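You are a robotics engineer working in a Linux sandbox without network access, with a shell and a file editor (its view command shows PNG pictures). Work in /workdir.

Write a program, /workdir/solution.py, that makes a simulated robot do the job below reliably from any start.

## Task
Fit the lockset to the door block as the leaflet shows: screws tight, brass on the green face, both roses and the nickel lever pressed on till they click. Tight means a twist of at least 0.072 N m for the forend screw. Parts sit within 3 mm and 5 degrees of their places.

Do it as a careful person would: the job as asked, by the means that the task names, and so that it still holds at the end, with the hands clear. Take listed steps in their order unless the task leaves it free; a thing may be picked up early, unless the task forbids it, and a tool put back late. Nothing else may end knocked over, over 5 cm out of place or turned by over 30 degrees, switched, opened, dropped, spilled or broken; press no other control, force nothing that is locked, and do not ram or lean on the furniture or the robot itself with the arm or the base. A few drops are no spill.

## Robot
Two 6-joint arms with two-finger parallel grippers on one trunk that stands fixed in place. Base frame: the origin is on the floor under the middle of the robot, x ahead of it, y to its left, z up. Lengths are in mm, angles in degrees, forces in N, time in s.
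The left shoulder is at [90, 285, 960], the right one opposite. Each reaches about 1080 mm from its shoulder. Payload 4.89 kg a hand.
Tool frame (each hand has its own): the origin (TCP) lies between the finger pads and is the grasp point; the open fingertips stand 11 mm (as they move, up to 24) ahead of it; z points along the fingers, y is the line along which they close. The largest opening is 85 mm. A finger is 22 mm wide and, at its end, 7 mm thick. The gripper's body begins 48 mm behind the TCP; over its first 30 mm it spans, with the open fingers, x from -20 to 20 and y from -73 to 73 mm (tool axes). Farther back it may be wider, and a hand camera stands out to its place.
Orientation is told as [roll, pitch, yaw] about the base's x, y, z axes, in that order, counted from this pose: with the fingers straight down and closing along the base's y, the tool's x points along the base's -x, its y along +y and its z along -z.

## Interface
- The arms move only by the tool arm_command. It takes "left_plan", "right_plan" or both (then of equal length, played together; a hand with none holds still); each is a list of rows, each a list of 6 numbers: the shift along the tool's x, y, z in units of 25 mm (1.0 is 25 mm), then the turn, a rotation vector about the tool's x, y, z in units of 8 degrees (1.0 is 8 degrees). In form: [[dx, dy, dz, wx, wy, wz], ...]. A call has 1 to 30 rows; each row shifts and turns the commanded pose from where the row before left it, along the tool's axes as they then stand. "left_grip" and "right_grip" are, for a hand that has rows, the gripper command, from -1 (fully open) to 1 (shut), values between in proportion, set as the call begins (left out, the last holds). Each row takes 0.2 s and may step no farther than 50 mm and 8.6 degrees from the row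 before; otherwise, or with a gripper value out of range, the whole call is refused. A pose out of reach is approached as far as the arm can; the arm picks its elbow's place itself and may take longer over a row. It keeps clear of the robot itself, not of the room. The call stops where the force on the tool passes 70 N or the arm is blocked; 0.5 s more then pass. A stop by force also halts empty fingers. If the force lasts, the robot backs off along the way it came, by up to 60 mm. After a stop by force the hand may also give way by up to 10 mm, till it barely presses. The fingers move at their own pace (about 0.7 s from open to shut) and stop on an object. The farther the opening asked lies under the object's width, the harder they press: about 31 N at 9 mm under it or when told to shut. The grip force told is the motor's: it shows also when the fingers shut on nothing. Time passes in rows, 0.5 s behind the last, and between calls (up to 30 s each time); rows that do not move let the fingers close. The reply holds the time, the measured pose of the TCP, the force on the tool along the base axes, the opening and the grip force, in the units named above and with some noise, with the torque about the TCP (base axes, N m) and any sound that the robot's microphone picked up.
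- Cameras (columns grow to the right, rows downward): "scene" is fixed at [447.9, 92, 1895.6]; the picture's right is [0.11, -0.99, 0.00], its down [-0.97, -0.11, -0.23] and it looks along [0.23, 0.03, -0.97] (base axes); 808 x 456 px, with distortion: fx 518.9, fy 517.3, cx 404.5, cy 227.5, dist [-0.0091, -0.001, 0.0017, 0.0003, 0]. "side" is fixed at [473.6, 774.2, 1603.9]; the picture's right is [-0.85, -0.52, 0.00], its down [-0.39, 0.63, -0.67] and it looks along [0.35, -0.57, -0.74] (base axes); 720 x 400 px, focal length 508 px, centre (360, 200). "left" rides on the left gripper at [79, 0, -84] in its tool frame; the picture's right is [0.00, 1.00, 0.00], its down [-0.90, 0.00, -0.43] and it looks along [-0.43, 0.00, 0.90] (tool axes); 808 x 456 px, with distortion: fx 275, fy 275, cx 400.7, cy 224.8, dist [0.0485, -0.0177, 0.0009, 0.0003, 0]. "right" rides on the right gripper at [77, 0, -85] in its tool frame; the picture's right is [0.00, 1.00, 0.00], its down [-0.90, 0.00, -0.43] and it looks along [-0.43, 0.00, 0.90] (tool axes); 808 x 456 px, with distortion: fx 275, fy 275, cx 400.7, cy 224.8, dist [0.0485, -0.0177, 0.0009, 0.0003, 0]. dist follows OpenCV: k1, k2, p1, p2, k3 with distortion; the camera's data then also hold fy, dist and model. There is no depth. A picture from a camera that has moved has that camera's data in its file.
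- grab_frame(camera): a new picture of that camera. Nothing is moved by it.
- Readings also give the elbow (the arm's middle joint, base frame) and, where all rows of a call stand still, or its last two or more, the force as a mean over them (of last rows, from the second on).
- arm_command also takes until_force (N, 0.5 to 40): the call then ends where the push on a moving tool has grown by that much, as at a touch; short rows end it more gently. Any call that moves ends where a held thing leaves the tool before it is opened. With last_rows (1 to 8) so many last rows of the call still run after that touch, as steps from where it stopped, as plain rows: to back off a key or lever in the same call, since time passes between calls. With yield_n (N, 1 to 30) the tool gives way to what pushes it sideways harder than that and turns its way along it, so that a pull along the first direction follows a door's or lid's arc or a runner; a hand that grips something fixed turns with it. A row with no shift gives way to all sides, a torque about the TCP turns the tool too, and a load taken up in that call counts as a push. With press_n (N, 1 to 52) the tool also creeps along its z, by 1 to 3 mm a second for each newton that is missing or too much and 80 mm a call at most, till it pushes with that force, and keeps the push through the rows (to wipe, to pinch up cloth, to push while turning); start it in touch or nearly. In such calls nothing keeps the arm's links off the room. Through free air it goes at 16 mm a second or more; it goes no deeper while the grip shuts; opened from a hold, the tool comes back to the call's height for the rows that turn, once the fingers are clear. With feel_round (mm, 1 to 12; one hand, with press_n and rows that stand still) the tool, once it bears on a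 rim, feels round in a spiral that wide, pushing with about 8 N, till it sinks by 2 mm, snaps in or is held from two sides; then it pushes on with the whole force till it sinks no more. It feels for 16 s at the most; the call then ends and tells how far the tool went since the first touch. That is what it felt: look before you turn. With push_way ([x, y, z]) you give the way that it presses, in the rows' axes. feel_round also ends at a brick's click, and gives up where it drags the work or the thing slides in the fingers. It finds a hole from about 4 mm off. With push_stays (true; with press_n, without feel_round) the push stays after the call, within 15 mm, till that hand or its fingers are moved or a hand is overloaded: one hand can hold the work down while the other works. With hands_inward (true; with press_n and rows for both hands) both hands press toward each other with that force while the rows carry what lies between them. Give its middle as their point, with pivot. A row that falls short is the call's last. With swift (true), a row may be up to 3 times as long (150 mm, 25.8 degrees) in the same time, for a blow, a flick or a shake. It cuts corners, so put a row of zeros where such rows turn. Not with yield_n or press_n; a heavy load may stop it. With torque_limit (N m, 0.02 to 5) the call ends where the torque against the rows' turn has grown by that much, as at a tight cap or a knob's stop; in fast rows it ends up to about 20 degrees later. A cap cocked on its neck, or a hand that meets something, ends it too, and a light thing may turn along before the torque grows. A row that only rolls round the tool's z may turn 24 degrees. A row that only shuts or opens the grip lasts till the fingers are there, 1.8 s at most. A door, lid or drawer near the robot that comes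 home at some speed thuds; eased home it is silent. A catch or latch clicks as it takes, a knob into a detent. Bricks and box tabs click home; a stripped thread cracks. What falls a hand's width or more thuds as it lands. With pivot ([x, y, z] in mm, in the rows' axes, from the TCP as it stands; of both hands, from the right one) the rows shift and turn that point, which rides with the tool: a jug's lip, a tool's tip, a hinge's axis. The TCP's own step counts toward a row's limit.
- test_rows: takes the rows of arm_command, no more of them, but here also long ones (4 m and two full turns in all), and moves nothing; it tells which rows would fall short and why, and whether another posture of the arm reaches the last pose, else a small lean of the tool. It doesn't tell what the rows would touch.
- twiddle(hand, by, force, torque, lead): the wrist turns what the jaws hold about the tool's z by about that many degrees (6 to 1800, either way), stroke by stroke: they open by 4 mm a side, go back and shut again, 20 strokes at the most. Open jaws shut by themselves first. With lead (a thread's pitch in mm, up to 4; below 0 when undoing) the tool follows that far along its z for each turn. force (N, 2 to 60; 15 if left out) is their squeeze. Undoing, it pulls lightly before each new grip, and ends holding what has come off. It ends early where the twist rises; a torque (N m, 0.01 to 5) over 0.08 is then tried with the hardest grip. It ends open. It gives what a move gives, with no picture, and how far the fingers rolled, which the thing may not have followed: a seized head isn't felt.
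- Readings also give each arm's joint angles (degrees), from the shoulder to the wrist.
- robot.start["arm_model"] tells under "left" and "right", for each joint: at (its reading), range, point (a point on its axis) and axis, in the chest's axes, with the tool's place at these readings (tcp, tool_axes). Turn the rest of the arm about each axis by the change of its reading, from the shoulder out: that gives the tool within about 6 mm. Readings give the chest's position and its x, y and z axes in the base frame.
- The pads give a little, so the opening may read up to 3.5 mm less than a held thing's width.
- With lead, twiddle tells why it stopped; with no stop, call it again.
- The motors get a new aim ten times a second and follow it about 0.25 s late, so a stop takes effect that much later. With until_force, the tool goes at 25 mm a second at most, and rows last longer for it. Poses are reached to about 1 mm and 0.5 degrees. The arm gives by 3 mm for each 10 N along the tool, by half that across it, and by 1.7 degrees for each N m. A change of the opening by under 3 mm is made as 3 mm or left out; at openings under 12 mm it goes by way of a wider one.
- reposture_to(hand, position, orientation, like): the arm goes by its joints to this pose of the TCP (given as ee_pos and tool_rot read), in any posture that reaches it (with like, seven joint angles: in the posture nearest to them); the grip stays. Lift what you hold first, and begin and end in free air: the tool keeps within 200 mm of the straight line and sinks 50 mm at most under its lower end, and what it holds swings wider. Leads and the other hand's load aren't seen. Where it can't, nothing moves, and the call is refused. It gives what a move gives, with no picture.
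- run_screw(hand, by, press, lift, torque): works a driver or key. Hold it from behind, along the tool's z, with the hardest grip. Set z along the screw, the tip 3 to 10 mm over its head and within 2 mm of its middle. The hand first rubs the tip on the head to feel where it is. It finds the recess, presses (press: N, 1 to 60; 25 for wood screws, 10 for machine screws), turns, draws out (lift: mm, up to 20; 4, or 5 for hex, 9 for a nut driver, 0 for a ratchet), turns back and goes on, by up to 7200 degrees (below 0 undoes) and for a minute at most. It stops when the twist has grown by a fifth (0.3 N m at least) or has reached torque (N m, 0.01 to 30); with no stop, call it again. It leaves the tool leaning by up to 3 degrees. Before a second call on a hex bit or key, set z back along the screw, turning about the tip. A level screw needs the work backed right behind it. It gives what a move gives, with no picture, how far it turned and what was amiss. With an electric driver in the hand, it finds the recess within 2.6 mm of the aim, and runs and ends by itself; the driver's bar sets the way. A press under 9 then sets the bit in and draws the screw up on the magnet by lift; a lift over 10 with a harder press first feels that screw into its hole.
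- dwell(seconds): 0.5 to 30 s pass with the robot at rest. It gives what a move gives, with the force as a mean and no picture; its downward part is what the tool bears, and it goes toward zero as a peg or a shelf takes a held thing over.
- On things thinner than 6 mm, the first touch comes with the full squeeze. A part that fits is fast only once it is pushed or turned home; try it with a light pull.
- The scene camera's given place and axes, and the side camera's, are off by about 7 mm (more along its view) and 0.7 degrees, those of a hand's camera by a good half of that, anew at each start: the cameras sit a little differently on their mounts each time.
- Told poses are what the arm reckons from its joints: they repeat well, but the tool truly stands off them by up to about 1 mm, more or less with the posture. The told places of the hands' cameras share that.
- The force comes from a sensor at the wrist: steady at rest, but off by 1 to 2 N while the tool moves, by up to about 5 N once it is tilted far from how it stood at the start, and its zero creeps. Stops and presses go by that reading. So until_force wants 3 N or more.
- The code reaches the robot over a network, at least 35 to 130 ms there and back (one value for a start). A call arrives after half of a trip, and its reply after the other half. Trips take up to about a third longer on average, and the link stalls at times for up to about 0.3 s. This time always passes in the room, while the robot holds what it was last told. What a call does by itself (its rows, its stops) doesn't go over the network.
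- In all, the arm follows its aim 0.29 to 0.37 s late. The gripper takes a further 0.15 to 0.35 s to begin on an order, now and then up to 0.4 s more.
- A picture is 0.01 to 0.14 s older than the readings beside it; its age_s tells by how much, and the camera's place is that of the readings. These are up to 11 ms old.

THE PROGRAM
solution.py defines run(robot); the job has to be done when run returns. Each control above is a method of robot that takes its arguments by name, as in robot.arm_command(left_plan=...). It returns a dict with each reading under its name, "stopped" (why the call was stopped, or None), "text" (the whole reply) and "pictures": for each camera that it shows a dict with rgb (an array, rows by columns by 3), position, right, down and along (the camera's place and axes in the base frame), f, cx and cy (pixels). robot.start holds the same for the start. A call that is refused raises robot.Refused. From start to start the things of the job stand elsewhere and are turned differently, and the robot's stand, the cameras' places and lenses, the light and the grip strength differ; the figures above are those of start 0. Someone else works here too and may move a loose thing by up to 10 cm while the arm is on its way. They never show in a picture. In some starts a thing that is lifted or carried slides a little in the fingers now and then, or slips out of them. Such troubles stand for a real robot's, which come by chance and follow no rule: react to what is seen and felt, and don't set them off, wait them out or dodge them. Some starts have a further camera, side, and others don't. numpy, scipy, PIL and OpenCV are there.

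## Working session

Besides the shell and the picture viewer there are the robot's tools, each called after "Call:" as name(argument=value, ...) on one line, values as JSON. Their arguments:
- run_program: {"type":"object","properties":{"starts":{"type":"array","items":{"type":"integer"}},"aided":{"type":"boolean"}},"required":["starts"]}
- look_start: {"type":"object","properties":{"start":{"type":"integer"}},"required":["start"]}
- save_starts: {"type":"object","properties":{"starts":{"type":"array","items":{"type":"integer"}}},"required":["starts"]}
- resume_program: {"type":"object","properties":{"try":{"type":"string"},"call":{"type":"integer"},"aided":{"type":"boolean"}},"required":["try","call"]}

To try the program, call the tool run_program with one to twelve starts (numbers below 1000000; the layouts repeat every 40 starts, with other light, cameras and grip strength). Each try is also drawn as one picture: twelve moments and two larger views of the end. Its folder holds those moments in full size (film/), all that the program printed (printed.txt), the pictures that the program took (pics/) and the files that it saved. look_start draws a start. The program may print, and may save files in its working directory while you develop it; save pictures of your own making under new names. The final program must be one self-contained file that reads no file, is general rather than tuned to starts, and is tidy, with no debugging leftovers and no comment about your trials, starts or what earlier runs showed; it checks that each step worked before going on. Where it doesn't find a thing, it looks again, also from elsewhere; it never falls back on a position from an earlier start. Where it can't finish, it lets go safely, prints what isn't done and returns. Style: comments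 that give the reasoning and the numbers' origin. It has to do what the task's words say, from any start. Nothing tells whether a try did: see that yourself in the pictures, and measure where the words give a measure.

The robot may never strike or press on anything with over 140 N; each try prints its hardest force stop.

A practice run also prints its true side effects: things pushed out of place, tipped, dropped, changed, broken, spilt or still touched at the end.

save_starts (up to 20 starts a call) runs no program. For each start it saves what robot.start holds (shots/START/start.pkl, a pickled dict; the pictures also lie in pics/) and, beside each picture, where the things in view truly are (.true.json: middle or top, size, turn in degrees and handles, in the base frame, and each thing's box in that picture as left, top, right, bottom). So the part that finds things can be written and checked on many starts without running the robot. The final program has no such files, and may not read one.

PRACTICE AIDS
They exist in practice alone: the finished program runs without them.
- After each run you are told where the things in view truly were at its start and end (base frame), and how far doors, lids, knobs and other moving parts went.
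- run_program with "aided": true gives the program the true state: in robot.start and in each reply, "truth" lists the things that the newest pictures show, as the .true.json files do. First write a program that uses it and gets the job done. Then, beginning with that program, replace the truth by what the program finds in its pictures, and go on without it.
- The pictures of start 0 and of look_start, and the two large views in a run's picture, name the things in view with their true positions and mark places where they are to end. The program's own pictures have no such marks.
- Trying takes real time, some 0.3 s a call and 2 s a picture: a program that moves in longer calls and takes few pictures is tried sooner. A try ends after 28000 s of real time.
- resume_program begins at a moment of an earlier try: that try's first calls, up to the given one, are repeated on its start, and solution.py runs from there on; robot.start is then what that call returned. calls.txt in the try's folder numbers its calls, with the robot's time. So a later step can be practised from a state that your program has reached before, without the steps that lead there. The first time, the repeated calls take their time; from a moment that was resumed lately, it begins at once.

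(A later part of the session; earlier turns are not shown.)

```bash
cd /workdir; cat src/p6_eyes.py
```

```text
# ---------------------------------------------------------------------------
# Looking about.
# ---------------------------------------------------------------------------

# The share of a shape's lines that lie on edges: from which a find is taken as it is, from
# which it is taken after a close look, and from which a thing known to be there is measured.
SURE, LIKELY, FAINTLY = 0.72, 0.5, 0.35
# The spots where a loose part may lie within the arms' reach, in the door's axes.
TABLE_SPOTS = np.array([(x, y, 5 - DOOR_HEIGHT) for x in range(-185, 260, 30) for y in range(-555, 560, 30)], float)
# What a fallen one may lie on: the table, the clamp's foot, the two blocks or the door; and where its middle may be.
LEDGES = (0, 11, 18, 43.6, DOOR_HEIGHT)
FALL_SPOTS = np.array([(x, y, ledge + 5 - DOOR_HEIGHT) for x in range(-194, 300, 8) for y in range(-600, 600, 8)
                       for ledge in LEDGES], float)


def levelled(part, pose, others):
    """A free fit is off by some degrees.  Within 11 of a way to rest on something level, it is made to rest so."""
    if part.shape is SCREW:   # it looks alike however it is rolled, but its grasps come from above
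        pose = frame(pose[:3, 3], pose[:3, 2], Z)
    middle = carry(pose, part.shape.middle)
    for rest, twin, ledge in itertools.product(part.rests, part.shape.twins, LEDGES):
        up = pose[:3, :3] @ (rest @ twin)[2, :3]
        drop = middle[2] - TABLE - ledge - carry(rest, part.shape.middle)[2]
        if up[2] > 0.98 and abs(drop) < 3.5:
            tip = turn(np.cross(up, Z), math.degrees(math.acos(min(up[2], 1))))
            level = shift(middle - drop * Z) @ tip @ shift(-middle) @ pose
            raised, sunk = gaps(part.shape, np.array([shift(0, 0, 3), shift(0, 0, -3)]) @ level, others)
            if raised > 0 and (sunk < 0 or not ledge):
                return level
    return pose


class Eyes(Cell):
    """The arms as bearers of cameras."""

    def __init__(self, robot):
        super().__init__(robot)
        self.pictures = []                                   # those of the first survey, while it lasts
        self.mounts = {hand: np.eye(4) for hand in HANDS}   # from each camera's told place to its true one
        self.glare = dict.fromkeys(HANDS, 0.0)
        self.lenses = {}                                     # each camera's told place in its tool's axes
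        for hand in HANDS:
            shot = robot.start["pictures"].get(hand) or self.call("grab_frame", camera=hand)["pictures"][hand]
            self.lenses[hand] = inv(self.tool(hand)) @ frame(shot["position"], shot["along"], shot["right"])

    def arm(self, hand):
        return arm_solids(hand, self.joints(hand), self.tool(hand), self.opening(hand))

    def snap(self, hand):
        shot = self.call("grab_frame", camera=hand)["pictures"][hand]
        picture = Picture(hand, shot, self.arm("left") + self.arm("right"))
        picture.pose = picture.told @ self.mounts[hand]
        self.glare[hand] += (picture.glare - self.glare[hand]) / 3
        self.pictures = self.pictures[-29:] + [picture] if self.unknown else []
        return picture

    def look(self, hands, points, distance, way=-Z, unlike=(), across=(), but=None):
        """Take a picture of these points with one of these hands.

        It is taken from about this far, as nearly along way and at right angles to the ways
        in across as can be, and from another side than the pictures in unlike.  but is the
        part that the points lie on.
        """
        views = []
        for hand in hands:
            other, opening = OTHER[hand], self.opening(hand) if self.held(hand) else 85
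            farther = np.repeat([1, 1.3, 1.7], len(DOWNWARD_TURNS))
            aims = np.tile(DOWNWARD_TURNS, (3, 1, 1))
            aims[:, :3, 3] = points.mean(0) - aims[:, :3, 2] * distance * farther[:, None]
            cameras = aims @ turn(X, -11)   # the fingers stand in the picture's lower part
            tools = cameras @ inv(self.lenses[hand])
            joints = joints_for(hand, tools)
            worth = (aims[:, :3, 2] @ way - sum((aims[:, :3, 2] @ v) ** 2 for v in across) - 0.5 * np.log(farther)
                     - 0.5 * self.glare[hand] - np.nan_to_num(np.abs(joints - self.joints(hand)) @ JOINT_COST) / 2500)
            for picture in unlike:
                alike = aims[:, :3, 2] @ unit(points.mean(0) - picture.pose[:3, 3])
                worth -= 0.4 * np.exp(8 * (alike - 1)) + 0.06 * cameras[:, :3, 0] @ picture.pose[:3, 0] / len(unlike)
            order = [k for k in np.argsort(-worth) if leeway(joints[k]) > 8][:400]
            if not order:
                continue
            busy = self.busy(other)
            space = Space(hand, self.riding(hand, opening), self.solids(), self.bulk(other) if busy else None)
            others = self.things(but) + (self.arm(other) if busy else [])
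            for k in np.array(order)[space.clearance(joints[order]) > 15][:60]:
                local = carry(inv(cameras[k]), points)
                seen = (np.abs(local[:, :2]) < local[:, 2:] * (1.3, 0.75)).all(1) & ~hidden(
                    points, cameras[k][:3, 3], others + [s.at(tools[k]) for s in hand_solids(opening)])
                views.append((worth[k] + 1.5 * seen.mean(), hand, tools[k], opening))
        for _, hand, tool, opening in sorted(views, key=lambda view: -view[0])[:4]:
            try:
                self.park(OTHER[hand])
                self.move(hand, tool, None if self.held(hand) else opening)
            except NoWay:
                if np.any(np.greater(apart(self.tool(hand), tool), (20, 10))):   # a view need not be reached exactly
                    continue
            return self.snap(hand)
        raise NoWay("no camera can be brought to a place with a view")

    def explore(self, pictures, tried, near=None):
        """Look at the spot of the table that these pictures show worst, and that is not among tried.

        Spots near the given place come first, or else those near the door.
        """
        spots, others = carry(self.door, TABLE_SPOTS), self.things()
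        far = np.abs(TABLE_SPOTS[:, 1]) / 2000 if near is None else np.linalg.norm((spots - near)[:, :2], axis=1) / 500
        shown = np.where(Solids(others).distance(spots) < 12, np.inf, far)
        for picture in pictures:
            eye = picture.pose[:3, 3]
            seen = picture.project(spots)[1] & ~hidden(spots, eye, others + picture.robot_solids)
            shown += seen * sharpness(eye[2] - TABLE, ((spots - eye) ** 2).sum(1)) * (1 - 0.8 * picture.glare)
        for spot in tried:
            shown += 0.7 * (np.linalg.norm(spots - spot, axis=1) < 120)
        tried.append(spots[shown.argmin()])
        around = (np.linalg.norm(spots - tried[-1], axis=1) < 130) & (shown < shown.min() + 0.4)
        pictures.append(self.look(HANDS, spots[around], 400))

    def find_door(self):
        """Look down on the table from high up, and from further places until the door is seen."""
        for count, (hand, y) in enumerate((("left", 200), ("right", -80), ("left", 480), ("right", -350),
                                           ("left", -50), ("right", 200))):
            self.move(hand, frame((620, y, 1140), -Z, -X) @ turn(Y, -12), 85)
            self.snap(hand)
            if count:
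                overhead = Overhead(self.pictures, shift(420, -600, TABLE), (800, 1400), [])
                fits = [fit(DOOR, pose @ turn(Z, half), [picture], (8, 8, 5, 0.7, 0.7, 3))
                        for pose in overhead.search(DOOR, shift(0, 0, DOOR_HEIGHT), 3) for half in (0, 180)
                        for picture in best_views(DOOR, pose, self.pictures, [], 2)]
                best = max(fits, key=lambda seen: seen.share * min(seen.count, 300))
                if best.share > 0.7 and best.count > 250:
                    return frame((*best.pose[:2, 3], TABLE + DOOR_HEIGHT), Z, best.pose[:3, 0])
        raise Trouble("the door block is not to be seen")

    def survey(self):
        """Find the door, calibrate the cameras on it, and take pictures of all the table."""
        self.door = self.find_door()
        points = carry(self.door, [(x, y, z) for x in (-125, 0, 125) for y in (-25, 25) for z in (2, -110)])
        for hand in HANDS:
            taken = []
            for distance in (300, 380, 300, 380):
                taken.append(self.look([hand], points, distance, unlike=taken))
        for _ in range(2):
            self.door, self.mounts = calibrate(self.pictures, self.door)
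        pictures, tried = list(self.pictures), []
        for _ in range(6):
            self.explore(pictures, tried)
        self.take_stock(pictures, tried)
        self.unknown = 0

    def take_stock(self, pictures, tried):
        """Find all things whose places are not known, taking more pictures while one is missing.

        The large ones come first, so that their edges are not taken for those of small ones.
        """
        for part in self.furniture + sorted(self.parts, key=lambda part: -part.shape.radius):
            doubtful = []
            for more, least in ((0, SURE), (2, SURE - 0.08), (3, LIKELY + 0.05), (3, LIKELY), (2, LIKELY - 0.08)):
                if self.where(part) is None:
                    for _ in range(more):
                        self.explore(pictures, tried, part.lost_at)
                    self.seek(part, pictures, doubtful)
                    best = max(doubtful, key=part.credit, default=None)
                    enough = min(least, LIKELY) if part.lost_at is None else least
                    if part.pose is None and best and part.credit(best) > enough:
                        part.pose = best.pose
            if part.shape is TOOL_BLOCK and all(tall.pose is not None for tall in self.furniture[:2]):
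                self.unknown = min(self.unknown, 110)   # the lock in its block is the tallest of the rest

    def seek(self, part, pictures, doubtful):
        """Seek a thing in these pictures, and look closer at what may be it.  What stays in doubt joins doubtful."""
        lock, block = self.parts[0], self.furniture[2]
        patch, yaws = (self.door @ TABLE_CORNER, TABLE_SIZE), (0, 360)
        if part.shape is LEAFLET:
            patch, yaws = (self.door @ LEAFLET_PATCH[0], LEAFLET_PATCH[1]), (-35, 35)
        if part in (lock, block) and self.where(lock) is None:
            for seen in candidates(LOADED_BLOCK, block.rests, pictures, self.things(but=block), patch)[:1]:
                if seen.share > SURE:
                    block.pose, lock.pose = seen.pose, seen.pose @ LOCK_IN_BLOCK
                    return
        others, fallen = self.things(), part in self.parts and part.lost_at is not None
        found = candidates(part.shape, part.rests, pictures, others, patch, part.brass, yaws)[:3]
        if fallen:
            strays, spots = self.strays(part, pictures), carry(self.door, FALL_SPOTS)
            gap = Solids(strays.others).distance(spots)
            spots = spots[(gap > 1) & (np.minimum(gap, spots[:, 2] - TABLE) < 5 + 0.3 * part.shape.radius)]
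            odds = np.exp(-np.linalg.norm((spots - part.lost_at)[:, :2], axis=1) / 1000)
            found += self.leaning(part, strays, [strays.search(part.shape, spot)
                                                 for spot in strays.heaps(spots, odds, 0.7 * part.shape.radius, 8)])
        looks = 0
        for seen in sorted(found, key=part.credit, reverse=True):
            if looks == 3 or any(part.same(seen.pose, other.pose) and other.share > seen.share - 0.1
                                 for other in doubtful):
                continue
            if part in self.parts and (fallen or seen.share < SURE):
                close, looks = [], looks + 1
                for _ in range(2):
                    with contextlib.suppress(NoWay):
                        close.append(self.look_at(part, seen.pose, close))
                pictures += close
                seen = self.remeasure(part, seen.pose, close)
            if part.credit(seen) > SURE:
                part.pose = seen.pose
                return
            doubtful.append(seen)

    def strays(self, part, pictures):
        """The edges in these pictures that nothing but this part accounts for."""
        plain, busy = [(DOOR, self.door)], [FLOOR.at(self.door)]
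        for other in self.parts + self.furniture:
            if other is not part and self.where(other) is not None:
                if other in self.furniture[2:] or (other.fitted and other.shape is LOCK):
                    plain.append((other.shape, other.pose))
                else:
                    busy += other.shape.at(self.where(other))
        return Strays(pictures, plain, busy)

    @staticmethod
    def leaning(part, strays, fits):
        """Those of these free fits that can be of a fallen part.  With the freedom to lean, any fit gains some 0.04."""
        return [seen._replace(pose=levelled(part, seen.pose, strays.others), share=seen.share - 0.04) for seen in fits
                if seen.share > FAINTLY and gaps(part.shape, seen.pose[None], strays.others)[0] > -4
                and of_colour(part.brass, part.shape, seen.pose, strays.pictures, strays.others)]

    def remeasure(self, part, pose, pictures):
        """The best fit of a part near this pose in close pictures."""
        if not pictures:
            return Fit(pose, 0.0, 0, None)
        others, middle, reach = self.things(but=part), carry(pose, part.shape.middle), 20 + part.shape.radius
        patch = shift(*middle[:2] - reach, TABLE), (2 * reach, 2 * reach)
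        fits = candidates(part.shape, part.rests, pictures, others, patch, part.brass)
        if part.lost_at is None:
            fits.append(fit_lying(part.shape, pose, pictures, others))
        else:
            strays = self.strays(part, pictures)
            fits += self.leaning(part, strays, [strays.search(part.shape, middle),
                                                fit_free(part.shape, pose, pictures, others)])
        seen = max(fits, key=lambda seen: seen.share, default=Fit(pose, 0.0, 0, None))
        return seen._replace(pose=facing(part.shape, seen.pose, pictures, others))

    def look_at(self, part, pose, unlike=(), **options):
        points = carry(pose, part.shape.balls[::1 + len(part.shape.balls) // 20, :3])
        return self.look([hand for hand in HANDS if not self.busy(hand)], points, 160 + 1.2 * part.shape.radius,
                         unlike=unlike, but=part, **options)

    def refit(self, part, pictures):
        """Fit a lying thing anew.  If it is not plainly where it was, someone may have moved it by up to 10 cm."""
        others = self.things(but=part)
        seen = fit_lying(part.shape, part.pose, pictures, others, 3.0)
        if seen.share < SURE:
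            reach = 110 + part.shape.radius
            patch = shift(*carry(part.pose, part.shape.middle)[:2] - reach, TABLE), (2 * reach, 2 * reach)
            for elsewhere in candidates(part.shape, part.rests, pictures, others, patch, part.brass):
                # The few lines of a thing that is mostly hidden would lie well on any edge.
                if elsewhere.share > max(seen.share + 0.12, LIKELY) and any(
                        in_sight(part.shape, elsewhere.pose, picture, others) > 0.5 for picture in pictures):
                    return elsewhere
        return seen

    def review(self, pictures, but=None):
        """Note it if these pictures show a loose thing plainly elsewhere than it was thought to be."""
        for part in self.furniture[1:] + self.parts:
            if part is not but and part.pose is not None and not part.fitted:
                middle = carry(part.pose, part.shape.middle)
                if any(p.project(middle[None])[1][0] and np.linalg.norm(p.pose[:3, 3] - middle) < 400
                       for p in pictures):
                    seen = self.refit(part, pictures)
                    if seen.share > SURE and np.linalg.norm(carry(seen.pose, part.shape.middle) - middle) > 8:
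                        part.pose = seen.pose

    def find(self, part):
        """Seek a missing thing: round the place where it was lost, then all over the table."""
        pictures = []
        if part.lost_at is not None:
            points = np.c_[part.lost_at[:2] + 90 * np.r_[CORNERS, [[0, 0]]], np.full(5, TABLE + 5)]
            for _ in range(3):
                pictures.append(self.look(HANDS, points, 330, unlike=pictures))
            self.review(pictures)
        self.take_stock(pictures, [])
        if part.pose is None:
            raise Trouble(f"the {part.name} is nowhere to be seen")

    def register(self, picture, part):
        """Put a picture right by what it shows of the door round a part's place.  Returns the correction.

        That takes out what the arm misjudges of its own pose, and what is left of the camera's error.
        """
        fitted = [other for other in self.parts if other.fitted and other is not part]
        pieces = [(DOOR, np.eye(4))] + [(other.shape, inv(self.door) @ other.pose) for other in fitted]
        solids, marks = [], []
        for shape, pose in pieces:
            cover = Solids(shape.at(pose))
            marks = [m for m in marks if cover.distance(m.pose[None, :3, 3])[0] > 0.3]
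            marks += [m.at(pose) for m in shape.marks]
            solids += shape.at(pose)
        others = self.things(but=DOOR) + (part.shape.at(part.pose) if part.fitted else [])
        seen = fit(Shape(solids, marks), self.door, [picture], (1.5, 1.5, 1.5, 0.3, 0.3, 0.3),
                   others, self.door @ part.home)
        correction = self.door @ inv(seen.pose) if seen.share > LIKELY and seen.count > 60 else np.eye(4)
        picture.pose = correction @ picture.pose
        picture.robot_solids = [s.at(correction) for s in picture.robot_solids]
        return correction

    def gauge(self, part, pictures, correction=np.eye(4)):
        """Measure how a part really lies in its hand, whose pose is off by correction.

        The flat pads let it slide between them, swing about their closing line, and roll where it is round.
        """
        tool, others = correction @ self.tool(part.hand), self.things(but=part)
        pose, pads = tool @ inv(part.grasp.pose), tool @ shift(0, 0, fingertip(part.grasp.width) - 6)
        pinched = min(part.shape.at(inv(pads) @ pose), key=lambda solid: Solids([solid]).distance(np.zeros((1, 3))))
        seen = fit(part.shape, pose, pictures, (1.5, 0.7, 1.5, 1, 2.5, 1), others, pads)
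        for doubt, swings, rolls in ((SURE - 0.1, [0], [0]), (LIKELY, range(-120, 121, 20), (-30, -15, 0, 15, 30))):
            if seen.share < doubt:
                starts = [pads @ turn(Y, swing) @ turn(pinched.pose[:3, 2], roll) @ inv(pads) @ pose
                          for swing in swings for roll in rolls]
                farther = max((fit(part.shape, start, pictures, (5, 1, 5, 4, 10, 4), others, pads) for start in starts),
                              key=lambda other: other.share * (other.count > seen.count / 3))
                if farther.share > max(seen.share + 0.1, LIKELY * (len(starts) > 1)):
                    seen = farther
        if seen.share < FAINTLY:
            raise Trouble(f"the {part.name} cannot be made out in the hand")
        step = step_of(inv(pose) @ seen.pose)
        step[5] *= part.shape not in (ROSE, SCREW)   # how a round part is turned cannot be seen
        part.grasp = part.grasp.but(inv(facing(part.shape, pose @ pose_of(step), pictures, others, 5)) @ tool)

    def inspect(self, part):
        """How far a part in the door is from home, seen from two sides; None if it is not there."""
        home = self.door @ part.home
        pose = part.pose if part.fitted else home
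        pictures = []
        for _ in range(2):
            pictures.append(self.look_at(part, pose, pictures, way=-0.5 * unit(Z + home[:3, 2]),
                                         across=[0.75 * home[:3, 2]]))
            self.register(pictures[-1], part)
        others = self.things(but=part)
        outs = [carry(inv(home), pose[:3, 3])[2]] if part.fitted else np.arange(0, part.stroke - 4, 10)
        seen = max((fit(part.shape, home @ shift(0, 0, out), pictures, (0.6, 0.6, 4, 0.7, 0.7, 0.7), others)
                    for out in outs), key=lambda seen: seen.share)
        # At an empty place up to 0.36 of a part's lines lie on edges, and at a bare plate more of a rose's.
        least = 0.42 if part.fitted else SURE
        if part.shape is ROSE:
            least = max(least, fit(BARE_PLATE, home, pictures, (0.6, 0.6, 0.6, 0.7, 0.7, 0.7), others).share)
        if seen.share < least:
            return None
        out = carry(inv(home), seen.pose[:3, 3])[2]
        part.pose, part.fitted = home @ shift(0, 0, out), True
        return out

    def twist(self, lever, hand):
        """By how many degrees a lever in the door is turned, as far as this hand sees that from where it is."""
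        picture = self.snap(hand)
        self.register(picture, lever)
        seen = fit(lever.shape, lever.pose, [picture], (0.4, 0.4, 1, 0.3, 0.3, 3), self.things(but=lever))
        return np.clip(step_of(inv(lever.pose) @ seen.pose)[5], -6, 6) * (seen.share > LIKELY and seen.count > 50)
```

```bash
cd /workdir; cat src/p2_parts.py; cat tmp/o3.py
```

```text
# ---------------------------------------------------------------------------
# The things.  Sizes were measured in close pictures from the hand cameras.
# The door's axes: origin in the middle of its upper edge, x along that edge
# from the cylinder's hole toward the spindle's, y out of the green face, z up.
# Every part's axes are laid so that it goes home along its own -z.
# ---------------------------------------------------------------------------

TABLE = 720.0                  # over the floor, as the fingertips feel it
DOOR_HEIGHT = 180.0            # of the door's upper edge over the table
FACE = 22.1                    # half the door's thickness
SPINDLE = np.array([30.0, 0.0, -57.0])
OVAL = np.array([-27.0, 0.0, -57.0])
SCREW_HOLES = (68.0, -68.0)
PLATE, ROSE_HEIGHT = 6.4, 10.0  # how far a rose's base plate and the rose stand off the door


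class Shape:
    """Solids, flat marks on them (holes, painted lines), and how many turns about z change nothing."""

    def __init__(self, solids, marks=(), turns=1):
        self.solids, self.marks = solids, list(marks)
        self.twins = np.array([turn(Z, 360 * k / turns) for k in range(turns)])
        self.balls = np.concatenate([s.balls() for s in solids])
        self.middle = np.average([s.pose[:3, 3] for s in solids], 0, [s.size.prod() for s in solids])
        self.radius = np.linalg.norm(self.balls[:, :3] - self.middle, axis=1).max() + 5

    def at(self, pose):
        return [s.at(pose) for s in self.solids]


def mark(middle, out, length, width, rounded=False):
    return Solid(frame(middle, out, X), (length, width, 0), rounded * width / 2)


DOOR = Shape(
    [box((-120, 120), (-FACE, FACE), (-112, 0)), box((-85, 85), (-FACE, FACE), (-169, -112)),
     box((-110, 110), (-60, 60), (-180, -169)), bar(SPINDLE - (FACE + PLATE) * Y, SPINDLE + (FACE + PLATE) * Y, 43.2),
     box((55.5, 82.5), (-45, 45), (-169, -131.4)), box((-82.5, -55.5), (-45, 45), (-169, -131.4))],
    [mark((0, 0, 0), Z, 160.8, 22.8), mark((0, 0, -3.2), Z, 108.6, 14.2), mark((0, 14.1, 0), Z, 240, 0)]
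    + [mark((x, 0, -3.2), Z, 4.3, 4.3, True) for x in SCREW_HOLES]
    + [mark(OVAL + FACE * out, out, 31.2, 18.1, True) for out in (Y, -Y)]
    + [mark(SPINDLE + (FACE + PLATE) * out, out, 13, 13, True) for out in (Y, -Y)])
LOCK = Shape([box((-80, 80), (-11, 11), (-2.6, 0)), box((-54, 54), (-6.5, 6.5), (-78.5, -2.6)),
              box((-44, -12), (-4.7, 4.7), (0, 18)), box((20.2, 39.6), (-5.8, 5.8), (0, 12.5))],
             [mark((x, 0, 0), Z, 5.4, 5.4, True) for x in SCREW_HOLES]
             + [mark(OVAL + 6.5 * out, out, 31.2, 18.1, True) for out in (Y, -Y)]
             + [mark(SPINDLE + 6.5 * out, out, 19, 19, True) for out in (Y, -Y)])
SCREW = Shape([bar((0, 0, -4.5), (0, 0, 0), 8), bar((0, 0, -24), (0, 0, -4.5), 4.5)],
              [mark((0, 0, 0), Z, 5.3, 5.3, True)])
ROSE = Shape([bar((0, 0, 0), (0, 0, ROSE_HEIGHT), 51.6)],
             [mark((0, 0, ROSE_HEIGHT), Z, 12.1, 12.1, True), mark((0, 0, 0), -Z, 45, 45, True)], turns=24)
CUP = Shape(ROSE.solids, ROSE.marks[1:])   # a rose without its hole, which shows from both sides
BARE_PLATE = Shape([bar((0, 0, 0), (0, 0, PLATE), 43.2)], [mark((0, 0, PLATE), Z, 13, 13, True)])
CYLINDER = Shape([box((-14.8, 14.8), (-8.3, 8.3), (-46, 0), 8.3), box((-19.3, 19.3), (-12.7, 12.7), (0, 3.5), 12.7),
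                  bar((0, 0, 3.5), (0, 0, 11), 10.7), box((-13, 13), (-5, 5), (11, 27))], turns=2)
NICKEL_LEVER = Shape([bar((-8.8, 0, 46), (99.8, 0, 46), 18.7), bar((0, 0, 0), (0, 0, 46), 18)],
                     [mark((0, 0, 0), -Z, 8.6, 8.6)])
BRASS_LEVER = Shape(NICKEL_LEVER.solids + [box((-4, 4), (-4, 4), (-86.3, 0))])

# What else stands on the table, each with its origin on the table top.
LOCK_IN_BLOCK = shift(0, 0, 90.8)
SLOTTED_BLOCK = Shape([box((-75, 75), (-30, 30), (0, 43.6))], turns=2)
LOADED_BLOCK = Shape(SLOTTED_BLOCK.solids + LOCK.at(LOCK_IN_BLOCK), [m.at(LOCK_IN_BLOCK) for m in LOCK.marks])
DRILLED_BLOCK = Shape([box((-75, 75), (-28, 28), (0, 18))], turns=2)
TOOL_BLOCK = Shape([box((-95, 95), (-35, 35), (0, 70)), box((21, 63), (-21, 21), (100, 226), 6),
                    bar((-42, 0, 100), (-42, 0, 196), 30)])
# The two drivers in it spin at a touch, so they get more room; the electric one's way bar stands out at its sides.
DRIVERS = Shape([bar((42, 0, 70), (42, 0, 230), 62), box((34, 50), (-39, 39), (98, 118)),
                 bar((-42, 0, 70), (-42, 0, 200), 40)])
LEAFLET = Shape([box((0, 300), (-210, 210), (-2, 0)).at(shift(0, 0, 5.5) @ turn(Y, -60)),
                 box((5, 193), (-210, 210), (0, 1))])

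# The door's clamp is screwed to the table, so the table and the wall behind it are known with the door.
TABLE_CORNER, TABLE_SIZE = shift(-200, -650, -DOOR_HEIGHT), (560, 1300)  # less the strip by the wall
LEAFLET_PATCH = shift(120, -150, -DOOR_HEIGHT), (385, 790)               # it stands behind the door, facing it
FLOOR = box((-1000, -197), (-1500, 1500), (-182, -180))                  # the speckled floor shows through here
# The strip by the wall is not searched, and is kept clear of, 10 cm high, whatever may lie there.
WALL = [box((520, 700), (-3000, 3000), (-900, 1500)), box((360, 520), (-650, 650), (-DOOR_HEIGHT, -80))]


def resting(shape, axis, degrees):
    """The pose in which a shape, tipped so far, lies on a table at height 0."""
    pose = turn(axis, degrees)
    low = min((s.pose[2, 3] - np.abs(s.pose[2, :3]) @ (s.size / 2 - s.corner * (X + Y))
               - s.corner * np.linalg.norm(s.pose[2, :2])) for s in shape.at(pose))
    return shift(0, 0, -low) @ pose


SCREW_LYING = resting(SCREW, Y, -83.5)   # on the rim of its head and on its tip


class Grasp:
    """A way to hold a part: the tool's pose in the part's axes, and the part's width there."""

    def __init__(self, pose, width, fits=True, spare=12, cost=0.0, lift=45.0):
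        """fits tells whether the part can be put home so; spare is how much wider the fingers open.

        lift is how far it is raised straight up at first: the lock stands 32 mm deep in its block.
        """
        self.pose, self.width, self.opening = pose, width, min(width + spare, 85)
        self.fits, self.cost, self.lift = fits, cost, lift
        self.failures = 0   # how many steps have gone amiss since a part was taken so

    def but(self, pose):
        """This grasp as it has turned out."""
        grasp = copy.copy(self)
        grasp.pose = pose
        return grasp


def pinch(point, closing, approach, tilt, depth, width, cost=0.0, **more):
    """The grasp in which the pads meet a part at point, and reach depth past it along approach.

    Tilted about the closing line, they do so with one corner, and the point lies
    as far inside the pad's end as inside its side.
    """
    sine, cosine = abs(math.sin(math.radians(tilt))), math.cos(math.radians(tilt))
    inside = min(depth / (sine + cosine), 11) if tilt else 11
    ahead = (depth - inside * sine) / cosine
    return Grasp(frame(point, approach, np.cross(closing, approach)) @ turn(Y, tilt)
                 @ shift(np.sign(tilt) * (11 - inside), 0, ahead - fingertip(width)), width,
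                 cost=cost + abs(tilt) / 40, **more)


class Part:
    """A loose thing: its shape, the ways to hold it, its place on the door, and where it is now."""

    def __init__(self, name, shape, brass, rests, grasps=(), home=None, stroke=0.0, short=0.0, nips=()):
        """rests are the ways it can lie, the likeliest first.  nips are further grasps, to get it out of a corner.

        brass tells its colour where that is needed to know it, and is None elsewhere.
        At stroke from its home it is still some 4 mm clear of the hole's rim.  A light
        push leaves it short of home by so much: the rest takes a snap, or the thread.
        """
        self.name, self.shape, self.brass, self.rests = name, shape, brass, rests
        self.home, self.stroke, self.short = home, stroke, short
        own = Solids(shape.solids)

        def leaves_room(grasp):
            return all((own.distance(carry(grasp.pose @ shift(0, 0, -back), balls[:, :3])) > balls[:, 3] - 0.6).all()
                       for back, balls in [(0, hand_balls(grasp.width + 2))]
                       + [(back, hand_balls(grasp.opening)) for back in (0, 15, 30)])

        self.grasps, self.nips = list(filter(leaves_room, grasps)), list(filter(leaves_room, nips))
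        self.pose = None              # where it lies or sits, in the base frame, if that is known
        self.hand = self.grasp = None  # while it is held
        self.lost_at = None           # where it was last known to be, once it is missed
        self.was = None               # where a block stood before it was slid aside
        self.misses = []              # where the fingers found nothing to hold
        self.fitted = False           # it sits in the door, though perhaps not yet home
        self.fast = not short         # it has snapped or been tightened, if it has to
        self.fitters = HANDS

    def same(self, a, b):
        """Whether it would lie at about the same place at these two poses."""
        return np.linalg.norm(carry(a, self.shape.middle) - carry(b, self.shape.middle)) < 0.3 * self.shape.radius + 4

    def credit(self, seen):
        """How far a fit is to be believed: less where the fingers have come up empty before."""
        return seen.share - 0.08 * sum(self.same(seen.pose, miss) for miss in self.misses)

    def lose(self, pose):
        self.lost_at = carry(pose, self.shape.middle)
        self.pose = self.hand = self.grasp = None
        self.fitted, self.fast = False, not self.short


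def lock_grasps():
    grasps = [pinch((-24, 0, 9), side * Y, -Z, tilt, 7.5, 10, spare=10)
              for side in (-1, 1) for tilt in (-35, -20, 0, 20, 35)]
    # Lying flat, it can only be taken across its whole height, between the two bolts.
    grasps += [pinch((4, 0, -39.2), a * Z, b * Y, tilt, 5, 78.5, fits=False)
               for a, b in itertools.product((-1, 1), repeat=2) for tilt in (-40, -20, 0, 20, 40)]
    return grasps


def screw_grasps():
    """Across the head, which lies near the pads' edge so that most of the shank stands free."""
    return [Grasp(frame((0, 0, -2), -X, side * Z) @ turn(Y, side * lean)
                  @ shift(side * aside, 0, depth - fingertip(8.8)), 8.8, spare=8, cost=(side < 0) + abs(lean) / 20)
            for side in (1, -1) for lean, aside, depth in ((-6.5, 6, 3.3), (-14, 3, 1.5), (5, 6, 2.4))]


def screw_nips():
    """Where it lies hemmed in, a leaning hand can nip it from any side and carry it to a better place.

    One that has fallen on its head and stands there is best taken by its shank.
    """
    down = SCREW_LYING[:3, :3].T @ -Z
    nips = [pinch((0, 0, -11), closing, down, tilt, 2.4, 26 * abs(closing[2]) + 8.8 * abs(closing[1]),
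                  spare=6, fits=False, cost=3 * abs(closing[2]), lift=14)
            for closing in (turn(down, askew)[:3, 1] for askew in range(0, 360, 4))
            for tilt in (-56, -50, -44, -38, -32, -20, 0, 20, 32, 38, 44, 50, 56)]
    return nips + [Grasp(frame((0, 0, -12), -X, side * Z) @ turn(Y, side * 45) @ shift(side * 4.5, 0, -fingertip(4)),
                         4, fits=False, spare=14, cost=-5, lift=20) for side in (1, -1)]


def cylinder_grasps():
    tilts = (-70, -55, -40, -25, -12, 0, 12, 25, 40, 55, 70)
    grasps = [pinch((0, 0, 22), X, -Z, tilt, 10, 28.3) for tilt in tilts]
    grasps += [pinch((0, 0, 21), Y, -Z, tilt, 9, 10, cost=2) for tilt in tilts]
    return grasps + [pinch((0, 0, -24), closing, side * approach, tilt, 7, width, fits=False)
                     for closing, approach, width in ((X, Y, 29.6), (Y, X, 16.6))
                     for side in (-1, 1) for tilt in (-40, -20, 0, 20, 40)]


def lever_grasps():
    # Flat on the corner, the pads square the lever up and push right behind its neck.
    grasps = [pinch((0, 0, 40), side * Y, turn(Y, angle)[:3, 0], 0, 14, 18.7, spare=16)
              for side in (-1, 1) for angle in (-18, 0, 20, 40, 60, 80)]
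    # By the neck alone, the hand may lean along the door.
    grasps += [pinch((0, 0, 24), side * turn(Z, angle)[:3, 1], turn(Z, angle)[:3, 0], 0, 10, 18, cost=3)
               for side in (-1, 1) for angle in (-40, -22, 22, 40)]
    for a, b in itertools.product((-1, 1), repeat=2):
        grasps += [pinch((0, 0, 22), a * X, b * Y, tilt, 8, 18, fits=False) for tilt in (-30, 0, 30)]
        grasps += [pinch((along, 0, 46), a * closing, b * approach, tilt, 8, 18.7, fits=False)
                   for along in (40, 65) for closing, approach in ((Z, Y), (Y, Z))
                   for tilt in (-45, -25, 0, 25, 45)]
    return grasps


def nips_round(points, axis, widths, depth):
    """Grasps from all round an axis, at these points on it.  widths are those across the axis, the larger one first."""
    grasps = []
    for point, roll, tilt in itertools.product(points, range(0, 360, 20), (-50, -25, 0, 25, 50)):
        closing, approach = (frame(0 * Z, axis, X + Z) @ turn(Z, roll))[:3, :2].T
        width = widths[1] + (widths[0] - widths[1]) * abs(math.cos(math.radians(roll)))
        grasps += [pinch(point, side * closing, approach, tilt, depth, width, fits=False, spare=10, lift=20)
                   for side in (-1, 1)]
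    return grasps


def lock_nips():
    """By the faces of the case, from below and from its ends."""
    ways = [((x, 0, -66), Z) for x in (-40, 0, 40)]
    ways += [((-42 * end, 0, z), end * X) for end in (-1, 1) for z in (-25, -62)]
    return [pinch(point, side * Y, approach, tilt, 16, 13, fits=False)
            for point, approach in ways for side in (-1, 1) for tilt in (-50, -25, 0, 25, 50)]


def make_parts():
    """The parts, in the order in which the leaflet fits them."""
    def on_face(place, side, height, x):
        return frame(place + side * (FACE + height) * Y, side * Y, x)

    def rose(name, side):
        # The fingertips stay 3.5 mm off the rose's back, or they meet the door before it snaps.
        grasps = [pinch((0, 0, 7), Y, -Z, tilt, 3.5, 51.6) for tilt in (-50, -35, -20, 0, 20, 35, 50)]
        grasps += [pinch((0, 0, 5), X, Z, tilt, 3.5, 51.6, fits=False) for tilt in (-40, -20, 0, 20, 40)]
        nips = [pinch((0, 0, 5), Y, side * X, tilt, 6, 51.6, fits=False)
                for side in (-1, 1) for tilt in (-30, -15, 0, 15, 30)]
        return Part(name, ROSE, side > 0, [resting(ROSE, X, 0), resting(ROSE, X, 180)], grasps,
                    on_face(SPINDLE, side, 0, Z), 11, 2.0, nips)

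    def lever(name, side, shape, stroke, short):
        return Part(name, shape, side > 0, [resting(shape, X, -90), resting(shape, X, 90)], lever_grasps(),
                    on_face(SPINDLE, side, ROSE_HEIGHT, -Z), stroke, short,
                    nips_round([(30, 0, 46), (55, 0, 46), (80, 0, 46)], X, (18.7, 18.7), 6)
                    + nips_round([(0, 0, 18)], Z, (18, 18), 6))

    return [
        Part("mortise lock", LOCK, None, [resting(LOCK, X, tip) for tip in (86.6, -86.6, 0)],
             lock_grasps(), shift(0, 0, -0.5), 83, nips=lock_nips()),
        *[Part(name + " forend screw", SCREW, True, [SCREW_LYING], screw_grasps(), shift(x, 0, 3.5), 23.5, 10.0,
               screw_nips())
          for name, x in zip(("far", "near"), SCREW_HOLES)],
        rose("nickel rose", -1),
        Part("thumbturn cylinder", CYLINDER, None, [resting(CYLINDER, X, 0), resting(CYLINDER, X, 84.5)],
             cylinder_grasps(), on_face(OVAL, -1, 0, X), 50,
             nips=nips_round([(0, 0, -20), (0, 0, -34)], Z, (29.6, 16.6), 6)),
        rose("brass rose", 1),
        lever("brass lever", 1, BRASS_LEVER, 91, 0.0),
        lever("nickel lever", -1, NICKEL_LEVER, 27, 2.4)]


def make_furniture():
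    """What else is on the table, the tallest first."""
    across = [pinch((x, 0, 34), Y, -Z, tilt, 12, 60) for x in (-55, -28, 0, 28, 55) for tilt in (-35, -15, 0, 15, 35)]
    by_an_end = [pinch((x, 0, 58), side * Y, -Z, tilt, 14, 70)
                 for x in (-80, 80) for side in (-1, 1) for tilt in (-70, -55, -40, -25, 25, 40, 55, 70)]
    return [Part("leaflet", LEAFLET, None, [np.eye(4)]), Part("tool block", TOOL_BLOCK, None, [np.eye(4)], by_an_end),
            Part("slotted block", SLOTTED_BLOCK, None, [np.eye(4)], across),
            Part("drilled block", DRILLED_BLOCK, None, [np.eye(4)])]
from off import *
zs=[]
for f in sorted(glob.glob('/workdir/runs/0[89][0-9]_*/state*.pkl')):
    r=f.split('/')[-2]
    if zs and zs[-1][1]==r: continue
    d=pickle.load(open(f,'rb'))['door']; zs.append((round(d[2,3]-900,1),r))
print(np.percentile([z for z,_ in zs],[0,5,25,50,75,95,100]),sorted(zs)[:3],sorted(zs)[-5:])
b=cell('094_start188'); S=b.parts[2]
S.pose=shift(1031,244,720)@turn(Z,147)@shift(*-carry(SCREW_LYING,SCREW.middle)[:2],0)@SCREW_LYING
print([(f.name,f.pose[:3,3],round(step_of(f.pose)[5])) for f in b.furniture],gaps(SCREW,S.pose[None],LEAFLET.at(b.furniture[0].pose)))
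for yaw in (147,57,-33,-123):
  S.pose=shift(1031,244,720)@turn(Z,yaw)@shift(*-carry(SCREW_LYING,SCREW.middle)[:2],0)@SCREW_LYING
  for nm,sol in (('all',b.solids(but=S)),('no leaflet',b.solids(but=S,nor=b.furniture[0])),('no slot',b.solids(but=S,nor=b.furniture[2])),('none',FIXED)):
    P=b.picks(S,S.grasps+S.nips[::3],S.pose,sol); print(yaw,nm,len(P),max([round(v[0]) for v in P.values()],default=0),end='; ')
  print()
```

```bash
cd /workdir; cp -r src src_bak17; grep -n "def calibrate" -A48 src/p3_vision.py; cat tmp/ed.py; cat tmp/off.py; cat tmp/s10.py
```

```text
353:def calibrate(pictures, door):
354-    """The door's pose, and how each hand's camera really sits, from many views of the door.
355-
356-    A camera is off its told place by some 4 mm and half a degree, and the hand
357-    itself by up to 1 mm in each posture.
358-    """
359-    sights = []
360-    for picture in pictures:
361-        seen = fit(DOOR, door, [picture], (6, 6, 6, 0.8, 0.8, 1.2))
362-        if seen.share > 0.55 and seen.count > 250:
363-            weight = inv(np.linalg.cholesky(4 * seen.doubt + np.diag([0.4] * 3 + [0.06] * 3) ** 2))
364-            sights.append((picture, inv(picture.pose) @ seen.pose, weight))
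365-
366-    def unpack(x):
367-        return door @ shift(x[:3]) @ turn(Z, x[3]), dict(zip(HANDS, (pose_of(x[4:10]), pose_of(x[10:]))))
368-
369-    def misfit(x):
370-        pose, mounts = unpack(x)
371-        return np.concatenate([weight @ step_of(inv(pose) @ picture.told @ mounts[picture.hand] @ seen)
372-                               for picture, seen, weight in sights]
373-                              + [x[4:] / (([5] * 3 + [0.5] * 3) * 2), [(pose[2, 3] - TABLE - DOOR_HEIGHT) / 0.5]])
374-
375-    door, mounts = unpack(least_squares(misfit, np.zeros(16), loss="soft_l1", f_scale=1.5).x)
376-    for picture in pictures:
377-        picture.pose = picture.told @ mounts[picture.hand]
378-    return door, mounts
379-
380-
381-def candidates(shape, rests, pictures, others, patch, brass=None, yaws=(0, 360)):
382-    """The places on a patch (a corner and a size) where a thing may lie, the likeliest first."""
383-    overhead = Overhead(pictures, *patch, others, 1.5 if shape is SCREW else 2.0)
384-    solid, found = Solids(others), []
385-    for rest in rests:
386-        poses = overhead.search(shape, rest, 6, yaws)
387-        if len(shape.twins) == 1 and yaws == (0, 360):
388-            # From above, one end may be taken for the other.
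389-            middles = [carry(pose, shape.middle) for pose in poses[:3]]
390-            poses += [shift(middle) @ turn(Z, 180) @ shift(-middle) @ pose for middle, pose in zip(middles, poses)]
391-        for pose in poses:
392-            seen = fit_lying(shape, pose, pictures, others, 4.0)
393-            # A large thing was sought in larger steps, and may have settled beside its place.
394-            if shape.radius > 125 and seen.share > 0.25:
395-                seen = max([seen] + [fit_lying(shape, seen.pose @ shift(*off, 0), pictures, others, 6.0)
396-                                     for off in 8 * CORNERS], key=lambda seen: seen.share)
397-            points = carry(seen.pose, shape.balls[:, :3])
398-            in_the_open = solid.distance(points).min() > 0 and hidden(points, points[0] + 2000 * Z, others).mean() < 0.3
399-            if seen.share > 0.3 and in_the_open and of_colour(brass, shape, seen.pose, pictures, others):
400-                found.append(seen)
401-    return sorted(found, key=lambda seen: -seen.share)
import re,os
os.chdir('/workdir/src')
def sub(f,a,b,n=1):
    s=open(f).read(); assert s.count(a)>=1,(f,a); open(f,'w').write(s.replace(a,b) if n==0 else s.replace(a,b,n))
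def body(f,name,new):
    s=open(f).read(); m=re.search(r'^    def '+name+r'\(.*?(?=^    def |^    @|^\S|\Z)',s,re.S|re.M); assert m,name
    tail=re.search(r'\n*\Z',m.group(0)).group(0)
    open(f,'w').write(s[:m.start()]+(new.strip('\n')+tail if new else '')+s[m.end():])
P0,P1,P2,P3,P4,P5,P6,P7='p0_math.py p1_arm.py p2_parts.py p3_vision.py p4_motion.py p5_plan.py p6_eyes.py p7_job.py'.split()
import sys,json,pickle,glob,types,cv2,numpy as np
src=''.join(open(f).read() for f in sorted(glob.glob('/workdir/src/p?_*.py')))
exec(compile(src,'sol','exec'),globals())
np.set_printoptions(precision=1,suppress=True,linewidth=200)
def cell(run):
    st=pickle.load(open(f'/workdir/runs/{run}/dump.pkl','rb'))['state']
    b=Fitter.__new__(Fitter); b.parts,b.furniture=make_parts(),make_furniture(); b.backing=None; b.rng=np.random.default_rng(1); b.snaps=0; b.pictures=[]
    for p,v in zip(b.parts+b.furniture,st.pop('parts')): p.pose,p.fitted,p.fast,p.lost_at=v
    b.__dict__.update(st); b.now={}
    for h in HANDS: put_tool(b,h,PARKED[h],85)
    b.trails={h:b.joints(h)[None] for h in HANDS}
    return b
def put_tool(b,h,tool,opening):
    b.now[h+'_ee_pos']=tool[:3,3]; b.now[h+'_tool_rot']=Rotation.from_matrix(tool[:3,:3]@TOOL_DOWN).as_euler('xyz',degrees=True)
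    b.now[h+'_joint angles']=np.insert(np.nan_to_num(joints_for(h,tool)),2,0); b.now[h+'_opening']=opening
def shot(b,run,n,opening):
    f=glob.glob(f'/workdir/runs/{run}/pics/{n}_*.png')[0]; h=f[:-4].split('_')[-1]
    s=json.load(open(f[:-3]+'json')); s['rgb']=cv2.imread(f)[:,:,::-1].copy()
    put_tool(b,h,frame(s['position'],s['along'],s['right'])@inv(b.lenses[h]),opening); return h,s
def pics(b,run,*ns):
    S=[shot(b,run,n,o) for n,o in ns]; out=[]
    for h,s in S:
        p=Picture(h,s,b.arm('left')+b.arm('right')); p.pose=p.told@b.mounts[h]; out.append(p)
    return out
def draw(p,shape,poses,others=()):
    im=(np.clip(cv2.cvtColor(p.lab,cv2.COLOR_Lab2BGR),0,1)*255).astype(np.uint8)
    for pose,c in zip(poses,[(0,0,255),(0,255,0),(255,0,0)]):
        for q in p.project(p.lines(shape,pose,list(others))[0])[0]: cv2.circle(im,tuple(int(v) for v in q),1,c,-1)
    return im
from s9 import *
for l in open('s9a.txt').readlines()+open('s9b.txt').readlines():
    if 'FAIL' in l:
        kind,k,i,seed=l.split()[:4]; b,p=make(int(k),int(i),int(seed),kind); t=time.time()
        try: h,T,w=b.drag_for(p); print(l.strip(),h,T[:3,2].round(2),w.round(),'%.0fs'%(time.time()-t))
        except NoWay as e: print(l.strip(),e,'%.0fs'%(time.time()-t))
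```

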